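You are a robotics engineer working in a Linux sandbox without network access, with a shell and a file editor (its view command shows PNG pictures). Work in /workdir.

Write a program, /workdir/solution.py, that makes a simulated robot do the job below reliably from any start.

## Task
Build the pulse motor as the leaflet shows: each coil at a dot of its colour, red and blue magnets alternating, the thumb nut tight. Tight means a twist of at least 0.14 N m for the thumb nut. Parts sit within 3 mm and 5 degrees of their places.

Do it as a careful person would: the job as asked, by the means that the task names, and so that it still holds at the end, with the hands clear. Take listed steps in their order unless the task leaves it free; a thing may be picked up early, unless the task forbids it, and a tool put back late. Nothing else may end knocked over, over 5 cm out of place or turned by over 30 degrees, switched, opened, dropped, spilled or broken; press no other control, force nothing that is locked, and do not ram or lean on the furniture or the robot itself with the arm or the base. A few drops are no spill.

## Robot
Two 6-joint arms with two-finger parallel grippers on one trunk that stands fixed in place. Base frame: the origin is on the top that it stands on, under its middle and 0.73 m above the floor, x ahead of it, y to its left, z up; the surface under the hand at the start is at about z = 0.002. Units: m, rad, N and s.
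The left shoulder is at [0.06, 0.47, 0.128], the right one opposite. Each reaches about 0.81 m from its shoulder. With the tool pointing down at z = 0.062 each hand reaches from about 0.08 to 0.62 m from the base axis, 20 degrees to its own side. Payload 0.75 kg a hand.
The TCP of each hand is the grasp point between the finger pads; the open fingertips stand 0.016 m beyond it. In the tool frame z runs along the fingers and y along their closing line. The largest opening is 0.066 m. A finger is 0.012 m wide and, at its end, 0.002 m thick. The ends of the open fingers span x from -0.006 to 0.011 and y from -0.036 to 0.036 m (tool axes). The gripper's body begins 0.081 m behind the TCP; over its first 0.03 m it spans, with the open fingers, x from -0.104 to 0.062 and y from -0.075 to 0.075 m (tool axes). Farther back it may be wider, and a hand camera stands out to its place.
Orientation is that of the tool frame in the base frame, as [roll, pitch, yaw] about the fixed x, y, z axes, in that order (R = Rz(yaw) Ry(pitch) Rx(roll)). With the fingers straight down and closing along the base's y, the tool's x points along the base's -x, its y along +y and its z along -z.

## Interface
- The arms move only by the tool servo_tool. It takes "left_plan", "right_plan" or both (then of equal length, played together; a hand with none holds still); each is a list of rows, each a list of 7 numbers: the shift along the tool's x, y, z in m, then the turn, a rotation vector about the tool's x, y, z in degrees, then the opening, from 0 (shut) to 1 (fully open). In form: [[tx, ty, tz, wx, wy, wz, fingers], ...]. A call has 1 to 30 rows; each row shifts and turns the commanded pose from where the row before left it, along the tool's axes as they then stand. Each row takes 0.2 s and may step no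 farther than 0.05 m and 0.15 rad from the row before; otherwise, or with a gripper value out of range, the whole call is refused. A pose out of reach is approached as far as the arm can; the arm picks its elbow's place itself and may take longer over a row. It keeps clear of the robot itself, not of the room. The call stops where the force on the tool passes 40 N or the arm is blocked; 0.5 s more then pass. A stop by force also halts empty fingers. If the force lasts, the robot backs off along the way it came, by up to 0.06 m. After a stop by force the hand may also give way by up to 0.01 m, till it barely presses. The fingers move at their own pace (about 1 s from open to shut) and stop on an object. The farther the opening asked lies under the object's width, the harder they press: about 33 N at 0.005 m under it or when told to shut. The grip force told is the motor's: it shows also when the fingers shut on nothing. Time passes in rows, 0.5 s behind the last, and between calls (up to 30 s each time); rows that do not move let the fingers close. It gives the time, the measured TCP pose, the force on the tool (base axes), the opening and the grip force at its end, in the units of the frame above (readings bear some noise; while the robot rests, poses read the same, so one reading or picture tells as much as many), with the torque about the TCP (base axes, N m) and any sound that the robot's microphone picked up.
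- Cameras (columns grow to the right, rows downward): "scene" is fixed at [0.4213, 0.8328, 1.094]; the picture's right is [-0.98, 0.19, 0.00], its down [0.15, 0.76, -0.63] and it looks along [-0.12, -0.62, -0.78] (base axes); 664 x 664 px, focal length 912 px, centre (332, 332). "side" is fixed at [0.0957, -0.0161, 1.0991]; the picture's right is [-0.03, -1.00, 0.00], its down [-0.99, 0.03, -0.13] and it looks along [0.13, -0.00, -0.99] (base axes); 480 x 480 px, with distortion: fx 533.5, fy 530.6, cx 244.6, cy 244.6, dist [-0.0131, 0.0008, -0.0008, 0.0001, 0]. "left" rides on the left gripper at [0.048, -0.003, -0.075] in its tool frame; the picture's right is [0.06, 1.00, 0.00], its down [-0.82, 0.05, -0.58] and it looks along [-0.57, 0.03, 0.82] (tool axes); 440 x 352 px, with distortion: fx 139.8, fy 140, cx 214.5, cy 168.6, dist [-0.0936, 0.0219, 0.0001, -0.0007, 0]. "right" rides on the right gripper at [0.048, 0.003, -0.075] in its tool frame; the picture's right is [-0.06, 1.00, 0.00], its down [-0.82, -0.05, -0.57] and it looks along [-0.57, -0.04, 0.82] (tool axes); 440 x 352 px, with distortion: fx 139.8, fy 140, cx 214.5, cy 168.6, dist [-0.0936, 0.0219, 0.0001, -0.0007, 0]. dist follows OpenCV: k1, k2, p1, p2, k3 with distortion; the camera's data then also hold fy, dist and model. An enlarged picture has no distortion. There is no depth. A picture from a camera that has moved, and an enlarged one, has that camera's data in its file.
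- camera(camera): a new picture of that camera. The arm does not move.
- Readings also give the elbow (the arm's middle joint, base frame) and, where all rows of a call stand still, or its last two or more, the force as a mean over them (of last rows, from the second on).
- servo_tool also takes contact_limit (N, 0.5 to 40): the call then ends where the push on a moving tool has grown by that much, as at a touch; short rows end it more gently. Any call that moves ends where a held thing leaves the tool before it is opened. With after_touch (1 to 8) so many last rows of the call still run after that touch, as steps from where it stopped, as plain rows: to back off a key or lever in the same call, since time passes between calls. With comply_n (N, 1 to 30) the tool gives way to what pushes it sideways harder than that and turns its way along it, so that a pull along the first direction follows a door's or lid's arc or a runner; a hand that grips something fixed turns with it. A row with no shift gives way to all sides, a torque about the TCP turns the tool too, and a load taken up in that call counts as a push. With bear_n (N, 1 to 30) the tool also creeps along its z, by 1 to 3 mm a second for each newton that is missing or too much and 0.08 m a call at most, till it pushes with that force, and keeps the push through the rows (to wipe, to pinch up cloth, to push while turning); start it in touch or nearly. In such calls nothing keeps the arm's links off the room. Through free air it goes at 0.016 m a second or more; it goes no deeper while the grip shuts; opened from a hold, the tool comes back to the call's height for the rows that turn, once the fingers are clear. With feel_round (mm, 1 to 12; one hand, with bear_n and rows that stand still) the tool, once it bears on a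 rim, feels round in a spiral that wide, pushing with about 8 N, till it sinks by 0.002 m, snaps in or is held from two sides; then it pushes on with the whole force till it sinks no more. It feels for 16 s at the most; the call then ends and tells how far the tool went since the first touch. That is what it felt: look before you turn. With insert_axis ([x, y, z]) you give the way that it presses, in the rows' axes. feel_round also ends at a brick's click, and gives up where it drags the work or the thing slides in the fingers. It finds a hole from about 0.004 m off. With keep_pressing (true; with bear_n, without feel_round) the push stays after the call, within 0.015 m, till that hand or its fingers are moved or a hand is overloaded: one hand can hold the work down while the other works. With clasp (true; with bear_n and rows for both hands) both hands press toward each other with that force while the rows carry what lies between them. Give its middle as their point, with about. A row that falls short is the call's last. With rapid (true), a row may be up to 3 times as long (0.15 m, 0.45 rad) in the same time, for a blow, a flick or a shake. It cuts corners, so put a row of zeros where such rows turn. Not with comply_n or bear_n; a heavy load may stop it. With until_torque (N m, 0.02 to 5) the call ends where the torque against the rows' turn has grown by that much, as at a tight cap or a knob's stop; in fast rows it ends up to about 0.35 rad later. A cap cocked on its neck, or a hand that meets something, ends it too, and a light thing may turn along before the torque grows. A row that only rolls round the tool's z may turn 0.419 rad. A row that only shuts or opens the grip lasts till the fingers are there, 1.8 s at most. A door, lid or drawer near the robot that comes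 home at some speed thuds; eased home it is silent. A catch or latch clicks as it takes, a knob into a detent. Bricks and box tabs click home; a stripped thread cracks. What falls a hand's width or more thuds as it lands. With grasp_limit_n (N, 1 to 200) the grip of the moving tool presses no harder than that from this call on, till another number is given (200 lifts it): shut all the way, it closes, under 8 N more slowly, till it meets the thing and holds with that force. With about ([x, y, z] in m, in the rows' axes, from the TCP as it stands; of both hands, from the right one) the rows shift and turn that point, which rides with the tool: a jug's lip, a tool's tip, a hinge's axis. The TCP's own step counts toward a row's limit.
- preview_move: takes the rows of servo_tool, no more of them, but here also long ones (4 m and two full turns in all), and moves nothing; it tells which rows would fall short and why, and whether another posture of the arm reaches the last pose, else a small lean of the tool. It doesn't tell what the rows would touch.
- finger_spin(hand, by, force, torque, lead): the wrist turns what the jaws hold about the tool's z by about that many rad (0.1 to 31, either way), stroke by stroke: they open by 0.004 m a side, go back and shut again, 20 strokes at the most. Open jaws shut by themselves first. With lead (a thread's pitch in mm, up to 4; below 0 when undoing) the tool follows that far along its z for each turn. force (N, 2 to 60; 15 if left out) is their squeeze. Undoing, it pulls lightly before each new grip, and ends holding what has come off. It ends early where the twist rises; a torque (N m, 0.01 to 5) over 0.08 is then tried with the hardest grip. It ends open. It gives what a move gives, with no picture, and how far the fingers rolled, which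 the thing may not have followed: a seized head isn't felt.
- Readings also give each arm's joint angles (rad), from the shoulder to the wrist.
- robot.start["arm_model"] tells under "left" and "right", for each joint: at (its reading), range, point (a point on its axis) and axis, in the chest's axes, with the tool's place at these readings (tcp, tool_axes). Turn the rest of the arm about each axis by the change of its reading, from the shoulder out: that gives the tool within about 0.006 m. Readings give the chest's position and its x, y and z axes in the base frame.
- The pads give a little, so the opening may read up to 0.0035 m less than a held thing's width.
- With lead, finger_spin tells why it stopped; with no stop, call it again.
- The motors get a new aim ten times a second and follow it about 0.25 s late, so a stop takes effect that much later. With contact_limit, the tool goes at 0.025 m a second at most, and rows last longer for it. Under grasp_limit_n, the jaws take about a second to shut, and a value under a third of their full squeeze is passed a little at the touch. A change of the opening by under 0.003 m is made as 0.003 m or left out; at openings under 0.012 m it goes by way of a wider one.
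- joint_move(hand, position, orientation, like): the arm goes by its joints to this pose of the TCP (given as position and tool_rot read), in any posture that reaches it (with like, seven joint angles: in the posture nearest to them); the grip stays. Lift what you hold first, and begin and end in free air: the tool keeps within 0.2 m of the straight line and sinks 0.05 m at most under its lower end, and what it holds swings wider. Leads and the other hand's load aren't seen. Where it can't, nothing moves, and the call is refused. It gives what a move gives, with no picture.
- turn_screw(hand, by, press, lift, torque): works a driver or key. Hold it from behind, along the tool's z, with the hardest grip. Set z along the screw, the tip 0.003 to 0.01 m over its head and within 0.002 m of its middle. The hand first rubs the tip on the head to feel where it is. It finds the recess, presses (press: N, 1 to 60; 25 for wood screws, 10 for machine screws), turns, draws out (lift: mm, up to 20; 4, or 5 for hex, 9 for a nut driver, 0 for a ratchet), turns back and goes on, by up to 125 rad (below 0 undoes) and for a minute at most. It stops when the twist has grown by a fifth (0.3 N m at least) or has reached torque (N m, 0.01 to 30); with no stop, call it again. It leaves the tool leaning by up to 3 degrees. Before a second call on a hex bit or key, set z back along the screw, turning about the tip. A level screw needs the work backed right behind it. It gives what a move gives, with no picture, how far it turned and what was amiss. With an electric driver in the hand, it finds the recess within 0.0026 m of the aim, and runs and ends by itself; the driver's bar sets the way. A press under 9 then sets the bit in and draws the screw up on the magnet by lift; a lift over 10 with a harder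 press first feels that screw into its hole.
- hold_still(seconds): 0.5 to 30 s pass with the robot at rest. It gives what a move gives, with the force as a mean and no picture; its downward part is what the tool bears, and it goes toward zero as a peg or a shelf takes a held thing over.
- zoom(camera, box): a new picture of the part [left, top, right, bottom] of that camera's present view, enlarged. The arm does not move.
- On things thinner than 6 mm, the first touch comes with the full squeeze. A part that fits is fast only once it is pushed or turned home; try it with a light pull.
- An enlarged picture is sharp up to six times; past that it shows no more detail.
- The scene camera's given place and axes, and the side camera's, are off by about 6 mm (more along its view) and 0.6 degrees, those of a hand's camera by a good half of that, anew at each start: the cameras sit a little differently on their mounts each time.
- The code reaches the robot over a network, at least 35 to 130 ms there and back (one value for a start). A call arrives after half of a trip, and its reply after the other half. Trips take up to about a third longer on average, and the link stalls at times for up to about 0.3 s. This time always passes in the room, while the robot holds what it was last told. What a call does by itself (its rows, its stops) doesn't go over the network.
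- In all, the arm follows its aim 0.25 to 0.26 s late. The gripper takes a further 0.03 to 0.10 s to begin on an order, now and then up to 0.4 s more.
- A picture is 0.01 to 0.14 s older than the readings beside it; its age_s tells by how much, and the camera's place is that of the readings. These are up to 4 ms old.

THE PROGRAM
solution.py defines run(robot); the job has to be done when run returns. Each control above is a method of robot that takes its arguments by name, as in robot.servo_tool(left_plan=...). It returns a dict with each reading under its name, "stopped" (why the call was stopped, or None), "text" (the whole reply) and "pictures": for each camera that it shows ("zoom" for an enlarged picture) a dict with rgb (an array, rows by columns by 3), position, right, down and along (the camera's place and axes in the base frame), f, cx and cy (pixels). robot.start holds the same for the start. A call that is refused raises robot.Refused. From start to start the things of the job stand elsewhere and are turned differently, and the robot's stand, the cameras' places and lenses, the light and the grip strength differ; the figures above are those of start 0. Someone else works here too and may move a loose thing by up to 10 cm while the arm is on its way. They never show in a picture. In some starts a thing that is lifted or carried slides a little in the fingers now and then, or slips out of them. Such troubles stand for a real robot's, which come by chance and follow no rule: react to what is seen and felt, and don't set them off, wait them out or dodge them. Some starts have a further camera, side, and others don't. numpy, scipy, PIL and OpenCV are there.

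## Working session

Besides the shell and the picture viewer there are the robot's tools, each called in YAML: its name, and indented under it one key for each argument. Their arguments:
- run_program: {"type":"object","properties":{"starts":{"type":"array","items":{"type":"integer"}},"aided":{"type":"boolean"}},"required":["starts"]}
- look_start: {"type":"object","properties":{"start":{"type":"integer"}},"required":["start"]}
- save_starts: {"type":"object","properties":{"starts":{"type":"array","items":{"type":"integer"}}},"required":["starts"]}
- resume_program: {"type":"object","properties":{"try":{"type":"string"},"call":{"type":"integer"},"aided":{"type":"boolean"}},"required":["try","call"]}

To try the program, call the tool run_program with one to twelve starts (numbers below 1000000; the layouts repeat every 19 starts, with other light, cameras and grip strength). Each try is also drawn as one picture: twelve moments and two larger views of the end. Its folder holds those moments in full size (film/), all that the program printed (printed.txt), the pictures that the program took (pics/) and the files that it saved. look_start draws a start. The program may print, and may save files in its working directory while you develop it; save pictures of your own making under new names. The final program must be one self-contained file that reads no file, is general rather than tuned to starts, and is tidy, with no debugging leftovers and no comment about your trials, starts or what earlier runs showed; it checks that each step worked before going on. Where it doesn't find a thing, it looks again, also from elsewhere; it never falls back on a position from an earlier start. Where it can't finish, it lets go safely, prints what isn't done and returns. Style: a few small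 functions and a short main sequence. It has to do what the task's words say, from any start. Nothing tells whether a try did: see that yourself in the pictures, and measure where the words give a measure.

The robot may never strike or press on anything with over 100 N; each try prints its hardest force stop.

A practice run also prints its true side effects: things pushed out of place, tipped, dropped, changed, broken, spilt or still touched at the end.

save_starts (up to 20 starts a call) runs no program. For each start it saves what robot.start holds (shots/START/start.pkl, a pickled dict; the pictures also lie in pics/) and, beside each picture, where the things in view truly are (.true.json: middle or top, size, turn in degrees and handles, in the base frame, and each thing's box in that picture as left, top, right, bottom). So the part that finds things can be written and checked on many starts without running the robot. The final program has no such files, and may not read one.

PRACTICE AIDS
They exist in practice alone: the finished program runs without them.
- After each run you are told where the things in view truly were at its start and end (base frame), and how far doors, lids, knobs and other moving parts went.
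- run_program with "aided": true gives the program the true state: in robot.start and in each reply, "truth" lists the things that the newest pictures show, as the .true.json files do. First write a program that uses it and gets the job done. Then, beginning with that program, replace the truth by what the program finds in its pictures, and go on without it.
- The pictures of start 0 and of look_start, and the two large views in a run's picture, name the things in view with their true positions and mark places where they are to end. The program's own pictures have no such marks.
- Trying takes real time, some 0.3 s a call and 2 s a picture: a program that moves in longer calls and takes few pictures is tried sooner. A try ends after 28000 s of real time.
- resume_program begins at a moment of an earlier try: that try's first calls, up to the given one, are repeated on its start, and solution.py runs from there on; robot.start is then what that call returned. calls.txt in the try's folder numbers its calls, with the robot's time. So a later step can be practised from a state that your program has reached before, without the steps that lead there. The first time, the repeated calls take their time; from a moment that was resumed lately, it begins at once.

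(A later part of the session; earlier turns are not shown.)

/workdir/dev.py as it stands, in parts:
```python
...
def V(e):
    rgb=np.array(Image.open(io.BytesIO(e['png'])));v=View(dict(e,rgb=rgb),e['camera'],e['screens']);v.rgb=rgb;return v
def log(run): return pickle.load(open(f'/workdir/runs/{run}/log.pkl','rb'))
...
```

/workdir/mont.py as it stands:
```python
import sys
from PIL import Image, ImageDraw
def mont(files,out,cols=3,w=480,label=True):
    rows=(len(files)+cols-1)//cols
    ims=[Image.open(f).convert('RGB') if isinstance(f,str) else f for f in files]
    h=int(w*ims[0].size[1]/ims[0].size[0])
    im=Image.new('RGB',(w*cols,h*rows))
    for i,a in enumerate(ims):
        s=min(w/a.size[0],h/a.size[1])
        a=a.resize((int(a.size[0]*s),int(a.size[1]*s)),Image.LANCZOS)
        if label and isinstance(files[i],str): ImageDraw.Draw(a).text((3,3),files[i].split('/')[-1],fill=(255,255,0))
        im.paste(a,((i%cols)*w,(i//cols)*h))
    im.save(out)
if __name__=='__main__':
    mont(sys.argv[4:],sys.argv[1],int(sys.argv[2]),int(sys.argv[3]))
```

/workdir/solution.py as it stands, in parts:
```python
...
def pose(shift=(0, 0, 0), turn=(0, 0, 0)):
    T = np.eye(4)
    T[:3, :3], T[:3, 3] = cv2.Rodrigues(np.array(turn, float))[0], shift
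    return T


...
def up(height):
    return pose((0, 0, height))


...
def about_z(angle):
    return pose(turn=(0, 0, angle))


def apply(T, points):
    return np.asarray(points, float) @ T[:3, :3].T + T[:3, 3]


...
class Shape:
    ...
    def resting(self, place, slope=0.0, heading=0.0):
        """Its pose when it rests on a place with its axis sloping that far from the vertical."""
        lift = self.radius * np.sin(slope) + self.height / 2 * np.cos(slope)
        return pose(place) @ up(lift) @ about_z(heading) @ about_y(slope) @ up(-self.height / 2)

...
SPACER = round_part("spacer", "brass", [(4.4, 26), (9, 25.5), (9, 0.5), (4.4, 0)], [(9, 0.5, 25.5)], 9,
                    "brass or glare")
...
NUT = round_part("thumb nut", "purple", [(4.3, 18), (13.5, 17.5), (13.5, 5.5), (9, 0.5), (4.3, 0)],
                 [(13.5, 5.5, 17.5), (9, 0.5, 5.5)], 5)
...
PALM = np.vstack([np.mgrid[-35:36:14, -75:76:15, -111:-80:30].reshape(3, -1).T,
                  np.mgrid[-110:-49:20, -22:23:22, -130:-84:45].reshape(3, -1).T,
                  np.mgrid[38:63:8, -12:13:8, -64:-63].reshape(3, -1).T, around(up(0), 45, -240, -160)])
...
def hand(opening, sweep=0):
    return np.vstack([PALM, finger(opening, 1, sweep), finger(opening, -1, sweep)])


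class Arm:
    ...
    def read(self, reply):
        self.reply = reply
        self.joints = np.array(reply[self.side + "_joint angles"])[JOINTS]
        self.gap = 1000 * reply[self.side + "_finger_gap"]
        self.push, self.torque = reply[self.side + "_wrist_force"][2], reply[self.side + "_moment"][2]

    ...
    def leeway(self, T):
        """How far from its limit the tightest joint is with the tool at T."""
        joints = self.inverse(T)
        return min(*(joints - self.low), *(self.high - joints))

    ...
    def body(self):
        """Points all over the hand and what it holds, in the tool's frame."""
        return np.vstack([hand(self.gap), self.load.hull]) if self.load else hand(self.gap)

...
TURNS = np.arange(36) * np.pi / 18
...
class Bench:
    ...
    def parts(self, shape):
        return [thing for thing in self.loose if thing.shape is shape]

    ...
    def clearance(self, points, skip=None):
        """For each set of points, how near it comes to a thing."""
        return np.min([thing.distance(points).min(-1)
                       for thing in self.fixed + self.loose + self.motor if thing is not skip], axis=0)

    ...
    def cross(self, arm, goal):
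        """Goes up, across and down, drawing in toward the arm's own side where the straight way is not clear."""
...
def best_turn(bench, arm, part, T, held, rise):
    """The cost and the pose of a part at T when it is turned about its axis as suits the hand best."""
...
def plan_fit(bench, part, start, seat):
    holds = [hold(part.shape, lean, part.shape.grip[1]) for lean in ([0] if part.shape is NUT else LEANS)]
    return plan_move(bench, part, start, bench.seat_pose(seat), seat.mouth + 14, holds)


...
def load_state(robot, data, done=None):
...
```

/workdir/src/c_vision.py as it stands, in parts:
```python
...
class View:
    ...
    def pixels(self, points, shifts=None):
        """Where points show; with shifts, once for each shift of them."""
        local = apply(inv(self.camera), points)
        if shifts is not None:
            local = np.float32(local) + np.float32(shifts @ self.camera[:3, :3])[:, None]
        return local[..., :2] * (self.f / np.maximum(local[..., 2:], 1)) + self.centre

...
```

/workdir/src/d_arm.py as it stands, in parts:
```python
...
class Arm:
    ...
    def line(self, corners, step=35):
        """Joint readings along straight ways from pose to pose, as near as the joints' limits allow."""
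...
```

View /workdir/v/a.png

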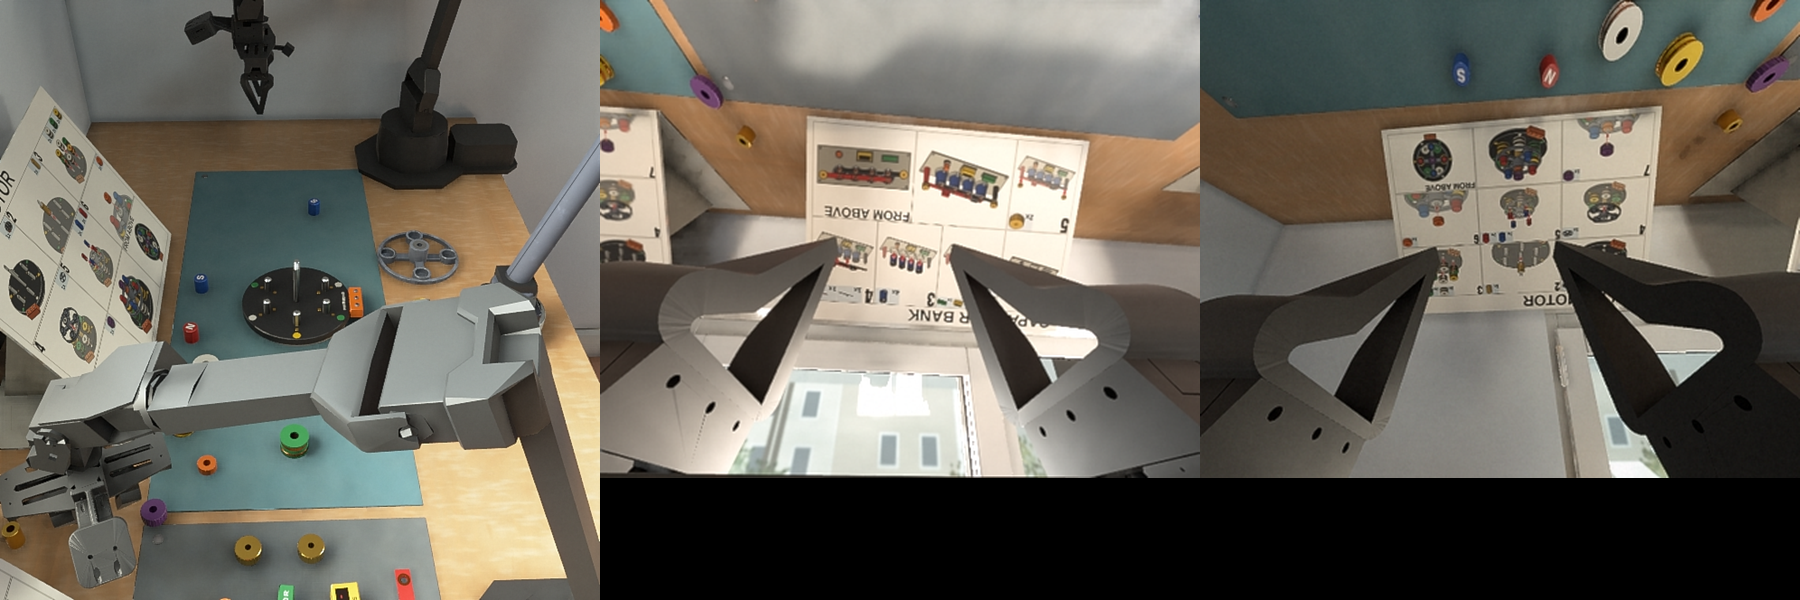

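```bash
cd /workdir && cat > t_wall.py <<'EOF'
from dev import *
seen = {}; ims = []
for d in sorted(glob.glob('runs/029_*') + glob.glob('runs/027_*')):
    n = int(d.split('start')[1])
    if n % 19 in seen: continue
    L = pickle.load(open(d + '/log.pkl', 'rb'))
    E = [e for e in L if e['fits'] and e['fits'][0][0]['name'] == 'leaflet']
    if not E: continue
    seen[n % 19] = 1
    e = E[-1]; v = V(e); T = e['fits'][0][2]
    X, Y = np.mgrid[850:400:-2, 500:-760:-2]
    uv = v.pixels(np.dstack([X, Y, 0 * X])).astype(np.float32)
    im = Image.fromarray(cv2.remap(v.rgb, uv, None, cv2.INTER_LINEAR)); dr = ImageDraw.Draw(im)
    for x in (650, 700, 750): dr.line([(0, (850 - x) / 2), (630, (850 - x) / 2)], fill=(255, 0, 0) if x == 700 else (0, 0, 255))
    for y in (-600, -700): dr.line([((500 - y) / 2, 0), ((500 - y) / 2, 300)], fill=(0, 160, 0))
    dr.text((4, 4), '%d leaflet %.0f %.0f other %.0f %.0f' % (n, T[0, 3], T[1, 3], *E[0]['fits'][0][2][:2, 3]), fill=(255, 0, 0), font_size=16); ims.append(im)
mont(ims, 'v/a.png', 3, 630)
EOF
python3 t_wall.py
```

```text
(no output)
```

View /workdir/v/a.png

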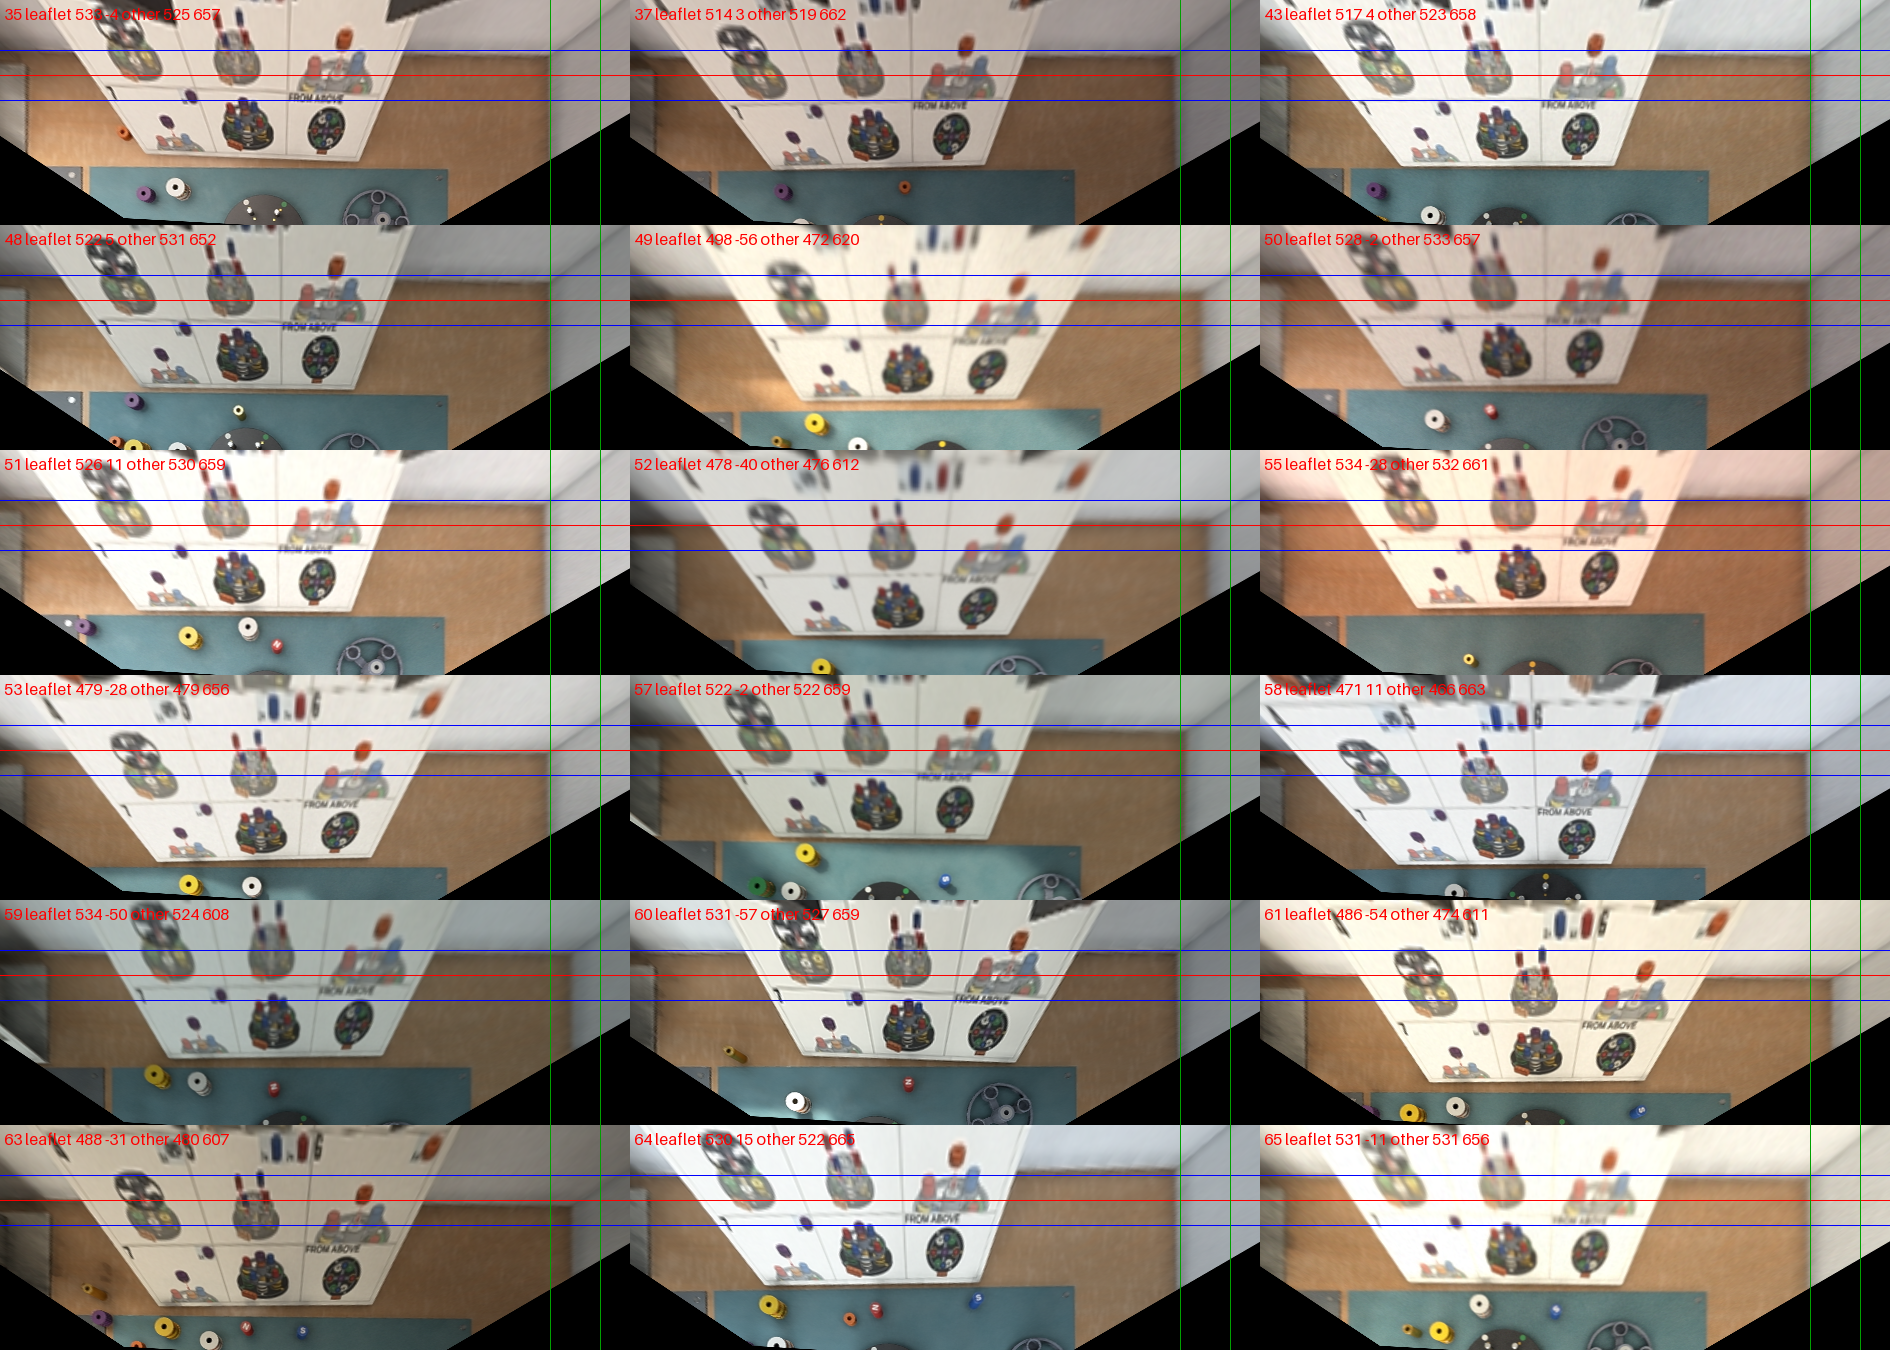

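```bash
cd /workdir; cat > t_h.py <<'EOF'
from solution import *
import builtins; P = builtins.print
for f, stop in (('t465', pose((180, 0, 1))), ('t521', None)):
    b = load_state(None, open(f'runs/029_start61/{f}.pkl','rb').read())
    arm = [a for a in b.arms if a.load][0]; held = arm.load.pose
    if stop is None: stop = NUT.resting((210, 0, 1), np.pi / 2, np.pi / 3)
    P(f, held.round(2))
    for a in TURNS:
        tool = stop @ about_z(a) @ inv(held)
        lw = min(arm.leeway(tool), arm.leeway(up(25) @ tool))
        if lw > -0.3 and abs(tool[2, 1]) < .3: P('%.2f lw %.3f y %.2f palm %.1f room %.1f' % (a, lw, tool[2, 1], apply(tool, PALM)[:, 2].min(), b.clearance(apply(tool, hand(37, 3))[None], arm.load)[0]))
b = load_state(None, open(f'runs/029_start63/t127.pkl','rb').read()); arm = b.arms[0]
part = b.parts(SPACER)[0]; plan = plan_fit(b, part, part.pose, b.to_do[0])
held = plan.held @ inv(best_turn(b, arm, part, part.pose, plan.held, 35)[1]) @ part.pose
arm.play = lambda path: [P(i, arm.tool(j)[:3, 3], max(apply(arm.tool(j), arm.body()).round().tolist())) for i, j in enumerate(path)]
b.cross(arm, up(29) @ part.pose @ inv(held))
EOF
python3 t_h.py | awk 'NR<9 || NR%3==0 || /\[/' | head -70
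```

```text
t465 [[-0.59  0.   -0.81 12.56]
 [-0.    1.    0.   -0.32]
 [ 0.81  0.   -0.59 14.72]
 [ 0.    0.    0.    1.  ]]
0.00 lw 0.442 y 0.00 palm 7.5 room -32.1
0.17 lw 0.363 y 0.00 palm 7.5 room -29.3
0.35 lw 0.278 y 0.00 palm 7.5 room -21.1
0.52 lw 0.185 y 0.00 palm 7.5 room -11.3
0.70 lw 0.078 y 0.00 palm 7.5 room -8.4
1.22 lw -0.204 y 0.00 palm 7.5 room 30.2
2.09 lw -0.290 y 0.00 palm 7.5 room -1.6
2.62 lw -0.125 y 0.00 palm 7.5 room -0.4
3.14 lw 0.196 y 0.00 palm 7.5 room -3.4
3.67 lw 0.450 y 0.00 palm 7.5 room -0.8
4.19 lw 0.510 y 0.00 palm 7.5 room 28.2
4.71 lw 0.093 y 0.00 palm 7.5 room 52.3
5.24 lw 0.109 y 0.00 palm 7.5 room 26.1
5.76 lw 0.529 y 0.00 palm 7.5 room -11.1
t521 [[ 0.41 -0.71 -0.58  1.67]
 [ 0.86  0.5  -0.01 -0.09]
 [ 0.29 -0.5   0.82 11.03]
 [ 0.    0.    0.    1.  ]]
1.22 lw -0.164 y 0.18 palm 6.7 room 18.0
4.36 lw -0.046 y -0.18 palm -166.2 room 29.9
0 [619.32 300.06 139.17] [693.0, 326.0, 257.0]
1 [619.32 300.06 139.17] [693.0, 326.0, 257.0]
2 [610.65 300.78 138.27] [692.0, 327.0, 250.0]
3 [601.98 301.51 137.37] [692.0, 328.0, 243.0]
4 [601.98 301.51 137.37] [692.0, 328.0, 243.0]
5 [601.98 301.51 109.65] [692.0, 328.0, 215.0]
6 [601.98 301.51  81.94] [692.0, 328.0, 187.0]
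7 [601.98 301.51  54.22] [692.0, 328.0, 159.0]
8 [601.98 301.51  54.22] [692.0, 328.0, 159.0]
```

```bash
cd /workdir && ls && wc -l src/*.py && cat build.sh && cat ed.py && cat src/a_geom.py src/b_parts.py
```

```text
ana1.py
ana10.py
ana11.py
ana12.py
ana13.py
ana14.py
ana2.py
ana3.py
ana4.py
ana5.py
ana6.py
ana7.py
ana8.py
ana9.py
bench_fit.py
build.sh
cal5.pkl
dev.py
ds.pkl
ds.py
ds2.pkl
ds2.py
ed.py
explib.py
hooks.py
ins.py
keep
kin.py
kin5.pkl
lay.py
mkres.py
mont.py
pics
q2.npy
q2.py
runs
rz.py
sh.py
shots
solution.py
src
start0
t_arm.py
t_false.py
t_fit.py
t_geo.py
t_h.py
t_lie.py
t_plan.py
t_wall.py
v
vis0.py
x.py
x_body.py
x_drop.py
x_nut.py
x_press.py
x_res.py
x_tw.py
x_twlib.py
   68 src/a_geom.py
  161 src/b_parts.py
  174 src/c_vision.py
  197 src/d_arm.py
   85 src/e_bench.py
  228 src/f_find.py
  303 src/g_hands.py
   94 src/h_main.py
 1310 total
#!/bin/bash
# build.sh dev [extra.py] | final
cd /workdir
if [ "$1" = final ]; then cat src/*.py | grep -v '#D$' > solution.py; else cat src/*.py hooks.py $2 > solution.py; fi
python3 -c "import solution"
import re
def sub(f,a,b,n=1):
    s=open(f).read(); assert s.count(a)>=1,(f,a); open(f,'w').write(s.replace(a,b) if n==0 else s.replace(a,b,n))
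def fn(f,name,new):
    s=open(f).read(); m=re.search(r'^def '+name+r'\(.*?(?=\n\n\n|\n*\Z)',s,re.S|re.M); assert m,name
    open(f,'w').write(s[:m.start()]+new.strip('\n')+s[m.end():])
"""Builds the pulse motor. Lengths are in mm, angles in rad, poses are 4 x 4 matrices."""
from contextlib import suppress
from dataclasses import dataclass, field, replace
from itertools import cycle

import cv2
import numpy as np
from numpy.linalg import inv, norm
from scipy.optimize import least_squares
from scipy.spatial.distance import cdist
from scipy.spatial.transform import Rotation


class Trouble(Exception):
    """A step did not work out."""


# ---------------------------------------------------------------- poses

def pose(shift=(0, 0, 0), turn=(0, 0, 0)):
    T = np.eye(4)
    T[:3, :3], T[:3, 3] = cv2.Rodrigues(np.array(turn, float))[0], shift
    return T


def twist(T):
    """The shift and the rotation vector of a pose."""
    return np.r_[T[:3, 3], Rotation.from_matrix(T[:3, :3]).as_rotvec()]


def up(height):
    return pose((0, 0, height))


def about_y(angle):
    return pose(turn=(0, angle, 0))


def about_z(angle):
    return pose(turn=(0, 0, angle))


def apply(T, points):
    return np.asarray(points, float) @ T[:3, :3].T + T[:3, 3]


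def tilt(T):
    return np.arccos(np.clip(T[2, 2], -1, 1))


def level(T):
    """The upright pose at the same place and with the same heading."""
    return pose(T[:3, 3], (0, 0, np.arctan2(T[1, 0] - T[0, 1], T[0, 0] + T[1, 1])))


def steadied(T, slope):
    """A measured pose, taken as upright if it slopes less than that."""
    return level(T) if tilt(T) < slope else T


def circle(count):
    angles = np.arange(count) * 2 * np.pi / count
    return np.c_[np.cos(angles), np.sin(angles)]


def around(T, radius, foot, top):
    """Points on a cylinder about a pose's z."""
    return apply(T, [(x, y, z) for x, y in radius * circle(16) for z in (foot, top)])


# ---------------------------------------------------------------- the kit

COLOURS = {  # lowest and highest hue, saturation and brightness
    "red": ((-20, 0.22, 0.2), (16, 1, 1)), "orange": ((10, 0.3, 0.35), (42, 1, 1)),
    "brass": ((20, 0.2, 0.2), (64, 1, 1)), "yellow": ((39, 0.22, 0.4), (70, 1, 1)),
    "green": ((95, 0.2, 0.2), (158, 1, 1)), "blue": ((204, 0.25, 0.12), (255, 1, 1)),
    "purple": ((258, 0.13, 0.15), (330, 1, 1)), "white": ((-30, 0, 0.55), (330, 0.24, 1)),
    "grey": ((-30, 0, 0.15), (330, 0.3, 1)), "glare": ((-30, 0, 0.8), (330, 0.25, 1))}


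@dataclass(eq=False)
class Shape:
    """A kind of thing, in a frame of its own at the middle of its foot."""
    name: str
    rings: list                                 # level circular edges: x, y, radius, z
    drums: list                                 # solid upright cylinders: x, y, radius, foot, top
    marks: list                                 # coloured spots: x, y, z, colour
    lines: list = field(default_factory=list)   # straight edges
    repeat: float = 0                           # the turn after which it looks the same; 0 if round
    grip: tuple = None                          # its width between the fingers, and their tips' height

    @property
    def radius(self):
        return max(np.hypot(x, y) + radius for x, y, radius, _, _ in self.drums)

    @property
    def height(self):
        return max(drum[-1] for drum in self.drums)

    @property
    def flip(self):
        return pose((0, 0, self.height), (0, np.pi, 0))

    def distance(self, points):
        x, y, z = np.moveaxis(points, -1, 0)
        return np.min([np.maximum(np.hypot(x - a, y - b) - radius, np.maximum(foot - z, z - top))
                       for a, b, radius, foot, top in self.drums], axis=0)

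    def width(self, held):
        """Its size between the fingers when it has that pose in the tool's frame."""
        return self.height if abs(held[1, 2]) > 0.7 else self.grip[0]

    def resting(self, place, slope=0.0, heading=0.0):
        """Its pose when it rests on a place with its axis sloping that far from the vertical."""
        lift = self.radius * np.sin(slope) + self.height / 2 * np.cos(slope)
        return pose(place) @ up(lift) @ about_z(heading) @ about_y(slope) @ up(-self.height / 2)

    def joined(self, other, place):
        """This shape with another one standing on it."""
        x, y, z = place
        return replace(self, rings=self.rings + [np.add(ring, (x, y, 0, z)) for ring in other.rings],
                       drums=self.drums + [np.add(drum, (x, y, 0, z, z)) for drum in other.drums],
                       marks=self.marks + [(*np.add(mark[:3], place), mark[3]) for mark in other.marks[:8:2]],
                       repeat=2 * np.pi)


class Board(Shape):
    """The leaflet: its foot edge runs along y, and it leans back along x."""

    def distance(self, points):
        x, y, z = np.moveaxis(points, -1, 0)
        return np.max([0.5 * z - 0.866 * x, abs(y) - 210, z - 265], axis=0) - 10


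class Wheel(Shape):
    """The rotor: it is open between its rim, hub, cups and spokes."""

    def distance(self, points):
        across, along = np.moveaxis(np.sort(abs(points[..., :2])), -1, 0)
        out = np.hypot(across, along)
        window = np.min([59 - out, out - 15, np.hypot(across, along - 48) - 13.8, across - 7], axis=0)
        return np.maximum(super().distance(points), window)


def at(centres, *items):
    return [(*centre, *item) for centre in centres for item in items]


def round_part(name, colour, rings, drums, tips, face=None):
    radius, _, top = drums[0]
    marks = at(0.75 * radius * circle(8), (top, face or colour)) + at(radius * circle(12), (0.55 * top, colour))
    return Shape(name, at(AXIS, *rings), at(AXIS, *drums), marks, grip=(2 * radius, tips))


AXIS, PEGS, DOTS, CUPS = [(0, 0)], 48 * circle(6), 71.5 * circle(6), 48 * circle(4)
TERMINALS = [(-15, -86), (0, -86), (15, -86)]
DOT_COLOURS = ["yellow", "green", "white"] * 2
PLATE, PEG_TOP, SHAFT_TOP, CUP_FLOOR, CUP_TOP = 16, 38, 89, 3, 12

BASE = Shape("base",
             at(AXIS, (77.8, PLATE), (78.9, 14.8), (3, SHAFT_TOP)) + at(DOTS, (5.2, PLATE))
             + at(PEGS, (5.05, 36), (3.4, PEG_TOP)) + at(TERMINALS, (3.7, 22)),
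             at(AXIS, (78.9, 2, 14.8), (4.2, PLATE, 86), (3, 86, SHAFT_TOP)) + at(PEGS, (5.05, PLATE, 36))
             + at(TERMINALS, (9.5, 17, 20)),
             [(*dot, PLATE, colour) for dot, colour in zip(DOTS, DOT_COLOURS)]
             + at([(-8, -81), (8, -81)], (20, "orange")), repeat=2 * np.pi)
SHAFT_END = Shape("shaft", at(AXIS, (3, 19)), at(AXIS, (4.2, 0, 16), (3, 16, 19)), [])
ROTOR = Wheel("rotor",
              at(AXIS, (4.4, 28), (11.1, 28), (15, 27.5), (59, 6.8), (64, 6.4)) + at(CUPS, (10.4, 10.9), (13.8, 11.5)),
              at(AXIS, (15, 6.4, 27.5), (64, 0, 6.4)) + at(CUPS, (13.8, 6.4, 10.9)),
              at(13 * circle(8), (28, "grey")), repeat=np.pi / 2, grip=(30, 11))
SPACER = round_part("spacer", "brass", [(4.4, 26), (9, 25.5), (9, 0.5), (4.4, 0)], [(9, 0.5, 25.5)], 9,
                    "brass or glare")
COLLAR = round_part("collar", "orange", [(4.4, 10), (11, 9.5), (11, 0.5), (4.4, 0)], [(11, 0.5, 9.5)], 2)
NUT = round_part("thumb nut", "purple", [(4.3, 18), (13.5, 17.5), (13.5, 5.5), (9, 0.5), (4.3, 0)],
                 [(13.5, 5.5, 17.5), (9, 0.5, 5.5)], 5)
COILS = {colour: round_part(colour + " coil", colour, [(5.4, 22), (17, 22), (17, 19.5), (17, 2.5), (17, 0), (5.4, 0)],
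                            [(17, 19.5, 22), (17, 0, 2.5), (16.3, 2.5, 19.5)], 6) for colour in DOT_COLOURS}
MAGNETS = {colour: round_part(colour + " magnet", colour, [(9, 24), (10, 23), (10, 1), (9, 0), (7.5, 0)],
                              [(10, 1, 23), (9, 0, 1)], 12) for colour in ("red", "blue")}
LEAFLET = Board("leaflet", [], [], [(2, y, 4, "white") for y in range(-200, 201, 25)],
                [[(0, y, 0), (0, y + 30, 0)] for y in range(-210, 210, 30)]
                + [[(0.577 * z, y, z), (0.577 * (z + 30), y, z + 30)] for y in (-210, 210) for z in range(0, 240, 30)],
                repeat=2 * np.pi)
STANDS = Shape("robot", [], [(0, 0, 55, 0, 110), (-25, 0, 35, 0, 200), (-60, 0, 40, 0, 500),
                             (60, 470, 105, 0, 25), (60, -470, 105, 0, 25), (60, 470, 65, 0, 160),
                             (60, -470, 65, 0, 160)], [])


@dataclass(eq=False)
class Thing:
    shape: Shape
    pose: np.ndarray

    @property
    def middle(self):
        return apply(self.pose, (0, 0, self.shape.height / 2))

    @property
    def hull(self):
        return around(self.pose, self.shape.radius, 0, self.shape.height)

    @property
    def low(self):
        return self.hull[:, 2].min()

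    def distance(self, points):
        return self.shape.distance(apply(inv(self.pose), points))

    def drums_over(self, height):
        """Points round as much of each of its slim drums as lies above a height."""
        hulls = [around(self.pose @ pose((x, y, 0)), *size) for x, y, *size in self.shape.drums if size[0] < 40]
        return [np.maximum(hull, (-np.inf, -np.inf, height)) for hull in hulls if hull[:, 2].max() > height]


@dataclass(eq=False)
class Seat:
    """Where a part belongs on the base or rotor, and how high above that it meets its peg, cup or shaft."""
    shape: Shape
    place: tuple
    mouth: float


SEATS = [Seat(SPACER, (0, 0, PLATE), SHAFT_TOP - PLATE),
         *[Seat(COILS[colour], (*peg, PLATE), PEG_TOP - PLATE) for peg, colour in zip(PEGS, DOT_COLOURS)],
         Seat(ROTOR, (0, 0, PLATE + 26), SHAFT_TOP - PLATE - 26),
         *[Seat(MAGNETS["red"], (*cup, CUP_FLOOR), CUP_TOP - CUP_FLOOR) for cup in CUPS[0::2]],
         *[Seat(MAGNETS["blue"], (*cup, CUP_FLOOR), CUP_TOP - CUP_FLOOR) for cup in CUPS[1::2]],
         Seat(COLLAR, (0, 0, 28), 19), Seat(NUT, (0, 0, 38), 9)]
```

```bash
cd /workdir && cat src/d_arm.py src/e_bench.py
```

```text
# ---------------------------------------------------------------- one arm

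JOINTS, FINE_JOINTS, FULL_OPENING = [0, 1, 3, 4, 5, 6], [1, 2, 3], 66
PAD = (2.5, 0, 8)
FINGER = np.array([(-81, 28, 6, 42), (-46, 28, 4, 38), (-34, 21, 3, 21), (16, 6, 0, 3)])  # z, half width, y from, to
PALM = np.vstack([np.mgrid[-35:36:14, -75:76:15, -111:-80:30].reshape(3, -1).T,
                  np.mgrid[-110:-49:20, -22:23:22, -130:-84:45].reshape(3, -1).T,
                  np.mgrid[38:63:8, -12:13:8, -64:-63].reshape(3, -1).T, around(up(0), 45, -240, -160)])


def finger(opening, side, sweep=0):
    """Points all over one finger, and what it sweeps as it shuts that far, in the tool's frame."""
    def spaced(low, high):
        return np.linspace(low, high, 2 + int((high - low) / 6))

    layers = np.transpose([np.interp(np.arange(16, -81, -7), FINGER[:, 0], column) for column in FINGER.T])
    return np.array([(PAD[0] + x, side * (opening / 2 + y), z) for z, half, inner, outer in layers
                     for x in spaced(-half, half) for y in spaced(inner - sweep, outer)])


def hand(opening, sweep=0):
    return np.vstack([PALM, finger(opening, 1, sweep), finger(opening, -1, sweep)])


class Arm:
    """An arm with its camera. Its poses are the true ones: the joints' zero offsets are allowed for."""

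    def __init__(self, robot, side):
        self.robot, self.side, self.sign = robot, side, 1 if side == "left" else -1
        model, self.lens = robot.start["arm_model"][side], robot.start["pictures"][side]
        shoulder, elbow, wrist = 1000 * np.array(model["point"])[[1, 3, 5]]
        self.shoulder = shoulder + 1000 * np.array(robot.start["chest position"])
        self.lengths = norm([elbow - shoulder, wrist - elbow, 1000 * np.array(model["tcp"]) - wrist], axis=1)
        self.crook = model["at"][3] - np.arccos((elbow - shoulder) @ (wrist - elbow) / self.lengths[:2].prod())
        self.mirror = np.array([-self.sign, 1, 1, -self.sign, 1, -self.sign])
        self.low, self.high = np.array(model["range"])[JOINTS].T + [[0.1], [-0.1]]
        self.low[[1, 2, 4]] = -0.32, self.crook + 0.35, 0.3
        self.offsets, self.way = np.zeros(6), np.ones(6)
        self.opening, self.aim, self.load = FULL_OPENING, None, None
        self.read(robot.start)
        axes = Rotation.from_matrix(np.transpose([self.lens[key] for key in ("right", "down", "along")]))
        self.mount = inv(self.tool()) @ pose(1000 * np.array(self.lens["position"]), axes.as_rotvec())
        self.drawn_mount = self.mount

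    def call(self, control, **arguments):
        try:
            return getattr(self.robot, control)(**arguments)
        except self.robot.Refused as refusal:
            self.aim = None
            raise Trouble(f"{control} was refused: {refusal}") from refusal

    def read(self, reply):
        self.reply = reply
        self.joints = np.array(reply[self.side + "_joint angles"])[JOINTS]
        self.gap = 1000 * reply[self.side + "_finger_gap"]
        self.push, self.torque = reply[self.side + "_wrist_force"][2], reply[self.side + "_moment"][2]

    def forward(self, joints):
        a, (upper, fore, last) = joints * self.mirror, self.lengths
        return (pose(self.shoulder) @ about_z(a[0]) @ about_y(a[1] + self.crook) @ up(upper)
                @ about_y(a[2] - self.crook) @ up(fore) @ about_z(a[3]) @ about_y(a[4]) @ about_z(a[5]) @ up(last))

    def inverse(self, T):
        """The joint readings at which the tool is at T; beyond reach, those of the stretched arm."""
        upper, fore, last = self.lengths
        x, y, z = T[:3, 3] - last * T[:3, 2] - self.shoulder
        bend = np.arccos(np.clip((x * x + y * y + z * z - upper ** 2 - fore ** 2) / (2 * upper * fore), -1, 0.95))
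        lean = np.arctan2(np.hypot(x, y), z) - np.arctan2(fore * np.sin(bend), upper + fore * np.cos(bend))
        W = about_y(-lean - bend) @ about_z(-np.arctan2(y, x)) @ T
        return self.mirror * [np.arctan2(y, x), lean - self.crook, bend + self.crook, np.arctan2(W[1, 2], W[0, 2]),
                              tilt(W), np.arctan2(W[2, 1], -W[2, 0])] - self.offsets

    def tool(self, joints=None):
        return self.forward((self.joints if joints is None else joints) + self.offsets)

    def leeway(self, T):
        """How far from its limit the tightest joint is with the tool at T."""
        joints = self.inverse(T)
        return min(*(joints - self.low), *(self.high - joints))

    def lag(self, joints):
        """How far friction and weight leave each joint from its aim, by the way it last turned."""
        stretch = norm((self.tool(joints)[:3, 3] - self.shoulder)[:2])
        return np.where(self.way > 0, [-5, 5, 1.5, -4, -3, -9], [5, 0.07 * stretch, 16, 3, 2, 7]) / 1000

    def reset_aim(self):
        """Makes the commanded pose known, by an absolute move to where the arm is."""
        aim = self.forward(self.joints - self.lag(self.joints))
        self.read(self.call("joint_move", hand=self.side, position=(aim[:3, 3] / 1000).tolist(),
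                            orientation=Rotation.from_matrix(aim[:3, :3]).as_euler("xyz").tolist(),
                            like=self.reply[self.side + "_joint angles"]))
        self.aim = aim

    def play(self, path):
        """Runs through a list of joint readings, one a row."""
        if self.aim is None:
            self.reset_aim()
        rows = []
        for before, joints in zip([self.joints] + path, path):
            self.way = np.where(abs(joints - before) > 0.001, np.sign(joints - before), self.way)
            rows += self.rows(self.forward(joints - self.lag(joints)))
        self.send(rows)

    def rows(self, aim):
        """The rows, mostly one, that take the commanded pose on to a new aim."""
        shift, turn = np.split(twist(inv(self.aim) @ aim), 2)
        self.aim, count = aim, 1 + int(max(norm(shift) / 48, norm(turn) / 0.145))
        return [np.r_[apply(pose(turn=-turn * i / count), shift) / 1000 / count, np.degrees(turn) / count,
                      self.opening / FULL_OPENING].tolist() for i in range(count)]

    def send(self, rows, **options):
        """Plays rows; gives False if they ended at a twist that was asked for."""
        for first in range(0, len(rows), 30):
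            self.read(self.call("servo_tool", **{self.side + "_plan": rows[first:first + 30]}, **options))
            if self.reply["stopped"] or "out of reach" in self.reply["text"]:
                self.aim = None
                if "torque grew" in self.reply["text"]:
                    return False
                raise Trouble(f"the {self.side} arm stopped: {self.reply['stopped'] or 'out of reach'}")
        return True

    def line(self, corners, step=35):
        """Joint readings along straight ways from pose to pose, as near as the joints' limits allow."""
        path = [self.joints]
        for goal in corners:
            first, last = path[-1], np.clip(self.inverse(goal), self.low, self.high)
            start, goal = self.tool(first), self.tool(last)
            count = int(0.98 + max(norm(goal[:3, 3] - start[:3, 3]) / step, abs(last - first).max() / 0.13))
            for share in np.linspace(0, 1, count + 1)[1:]:
                between = first + share * (last - first)
                T = self.tool(between)
                T[:3, 3] = start[:3, 3] + share * (goal[:3, 3] - start[:3, 3])
                joints = between + (self.inverse(T) - between + np.pi) % (2 * np.pi) - np.pi
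                path.append(np.clip(joints, self.low, self.high))
            path += [last] * (count > 0)
        return path[1:] or path

    def move(self, goal, step=35):
        self.play(self.line([goal], step))

    def nudge(self, point, goal):
        """Shifts a point of the tool to a nearby goal, by the three joints that move most finely."""
        here = apply(self.tool(), point)
        slopes = [apply(self.tool(self.joints + 1e-4 * e), point) - here for e in np.eye(6)[FINE_JOINTS]]
        change, lag = np.zeros(6), self.lag(self.joints)
        change[FINE_JOINTS] = 1e-4 * np.linalg.solve(np.transpose(slopes), goal - here)
        self.way = np.where(abs(change) > 0.0015, np.sign(change), self.way)
        change = 0.8 * change * (change * self.way > 0) + 0.75 * (lag - self.lag(self.joints))
        self.send(self.rows(self.forward(self.inverse(self.aim) + self.offsets + change)))

    def settle(self, point, goal, within=1.2):
        """Nudges till a point of the tool rests that near the goal; gives how far off it ends."""
        for _ in range(10):
            miss = apply(self.tool(), point) - goal
            height_suits = -1.3 < miss[2] < (1.3 if self.push < 7 else np.inf)
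            if norm(miss[:2]) < within and height_suits:
                break
            self.nudge(point, goal + (0, 0, miss[2] * height_suits))
        return norm(apply(self.tool(), point) - goal)

    def wound(self):
        """How far the wrist is turned about the tool's z from its middle."""
        return self.joints[5] * self.mirror[5]

    def roll(self, angle, step=0.4, **options):
        """Turns the wrist alone, then rests; gives False if a twist that was asked for ended it."""
        count, opening = 1 + int(abs(angle) / step), self.opening / FULL_OPENING
        self.aim = None if self.aim is None else self.aim @ about_z(angle)
        self.way[5] = np.sign(angle * self.mirror[5])
        return self.send([[0, 0, 0, 0, 0, float(np.degrees(angle) / count), opening]] * count
                         + [[0, 0, 0, 0, 0, 0, opening]] * 3, **options)

    def fingers(self, opening):
        self.opening = min(opening, FULL_OPENING)
        self.send([[0, 0, 0, 0, 0, 0, self.opening / FULL_OPENING]])

    def carried(self):
        return Thing(self.load.shape, self.tool() @ self.load.pose)

    def body(self):
        """Points all over the hand and what it holds, in the tool's frame."""
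        return np.vstack([hand(self.gap), self.load.hull]) if self.load else hand(self.gap)

    def look(self, points, past=()):
        """An enlarged picture of the points from the hand's camera, past the fingers and what else stands over them."""
        camera, (k1, k2) = self.tool() @ self.mount, self.lens.get("dist", (0, 0))[:2]
        local, size = apply(inv(camera), points), np.array(self.lens["rgb"].shape[1::-1])
        flat = np.clip(local[:, :2] / np.maximum(local[:, 2:], 1), -1.8, 1.8)
        square = (flat ** 2).sum(1, keepdims=True)
        uv = self.lens["f"] * flat * (1 + k1 * square + k2 * square ** 2) + (self.lens["cx"], self.lens["cy"])
        low = np.clip(uv.min(0), 0, size - 30)
        box = np.r_[low, np.clip(uv.max(0), low + 30, size)].round().astype(int).tolist()
        screens = [apply(self.tool(), dots[dots[:, 2] > -60]) for dots in (finger(self.gap, 1), finger(self.gap, -1))]
        screens += [drum for thing in past for drum in thing.drums_over(np.mean(points, axis=0)[2])]
        return View(self.call("zoom", camera=self.side, box=box)["pictures"]["zoom"], camera, screens)


# ---------------------------------------------------------------- the bench: what stands where, and ways across it

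CRUISE = 120
TURNS = np.arange(36) * np.pi / 18


def down(place, heading=0.0, lean=0.0):
    """A tool pose with the fingers down; a lean below 0 points them along the heading."""
    return pose(place) @ about_z(heading) @ about_y(np.pi + lean)


class Bench:
    def __init__(self, robot):
        self.arms = [Arm(robot, side) for side in ("left", "right")]
        self.out = list(self.arms)
        self.fixed, self.loose, self.motor = [Thing(STANDS, pose())], [], []
        self.to_do, self.done = list(SEATS), []
        self.asides = cycle([(0, 0), (35, 20), (-35, 20), (0, -40)])

    def seat_pose(self, seat):
        return level(self.motor[-1].pose @ pose(seat.place))

    def parts(self, shape):
        return [thing for thing in self.loose if thing.shape is shape]

    def lacks(self, shape):
        return len(self.parts(shape)) < sum(seat.shape is shape for seat in self.to_do)

    def known(self, shape):
        """The places of known things that could be taken for a lost part of that shape."""
        fitted = [Thing(shape, host.pose @ pose(seat.place)) for host, seat in self.done if seat.shape is shape]
        terminals = [place for base in self.motor[:1] for place in apply(base.pose, at(TERMINALS, (15,)))]
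        return [thing.middle for thing in self.loose + fitted] + terminals

    def tick_off(self, part):
        """Counts a part that sits on the next seat as a piece of the motor from now on."""
        seat, host = self.to_do.pop(0), self.motor[-1]
        self.loose.remove(part)
        self.done.append((host, seat))
        if part.shape is ROTOR:
            self.motor.append(Thing(ROTOR.joined(SHAFT_END, (0, 0, 28)), part.pose))
        else:
            host.shape = host.shape.joined(part.shape, seat.place)

    def clearance(self, points, skip=None):
        """For each set of points, how near it comes to a thing."""
        return np.min([thing.distance(points).min(-1)
                       for thing in self.fixed + self.loose + self.motor if thing is not skip], axis=0)

    def park(self, but=None):
        for arm in [arm for arm in self.out if arm is not but]:
            self.cross(arm, down((340, 430 * arm.sign, 150)))
        self.out = [but] if but else []

    def travel(self, arm, goal):
        self.park(but=arm)
        self.cross(arm, goal)

    def cross(self, arm, goal):
        """Goes up, across and down, drawing in toward the arm's own side where the straight way is not clear."""
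        body, home, ways = arm.body(), np.array([270, 230 * arm.sign]), []
        ends = [up(max(0, CRUISE - apply(T, body)[:, 2].min())) @ T for T in (arm.tool(), goal)]
        for share in (0, 0.3, 0.6, 1):
            drawn = [pose((*share * (home - T[:2, 3]), 0)) @ T for T in ends if share]
            path = arm.line([ends[0], *drawn, ends[1], goal])
            points = np.array([apply(arm.tool(joints), body) for joints in path])
            high = points[..., 2].min(1) > CRUISE - 30
            ways.append((min(self.clearance(points[high]), default=np.inf), path))
            if ways[-1][0] > 12:
                break
        arm.play(max(ways, key=lambda way: way[0])[1])

    def overlook(self, arm, spot, distance, axis=(0, 0, 1)):
        """Brings the hand's camera to where it sees a spot past the fingers, as nearly along the axis as it can."""
        poses = [down(spot, heading, lean) @ pose((distance / 13 - 48, 0, 75 - distance))
                 for lean in (0, -0.25, -0.5, 0.5) for heading in TURNS[::2]]
        room = self.clearance(np.array([apply(T, arm.body()) for T in poses]))
        costs = [np.arccos(0.9999 * abs(T[:3, 2] @ axis)) + 0.1 * abs(arm.inverse(T) - arm.joints)[5]
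                 + 5 * max(0, 0.05 - arm.leeway(T)) + max(0, 20 - gap) for T, gap in zip(poses, room)]
        self.travel(arm, poses[np.argmin(costs)])

    def nearest_arm(self, spot):
        return min(self.arms, key=lambda arm: norm(arm.shoulder[:2] - spot[:2]))
```

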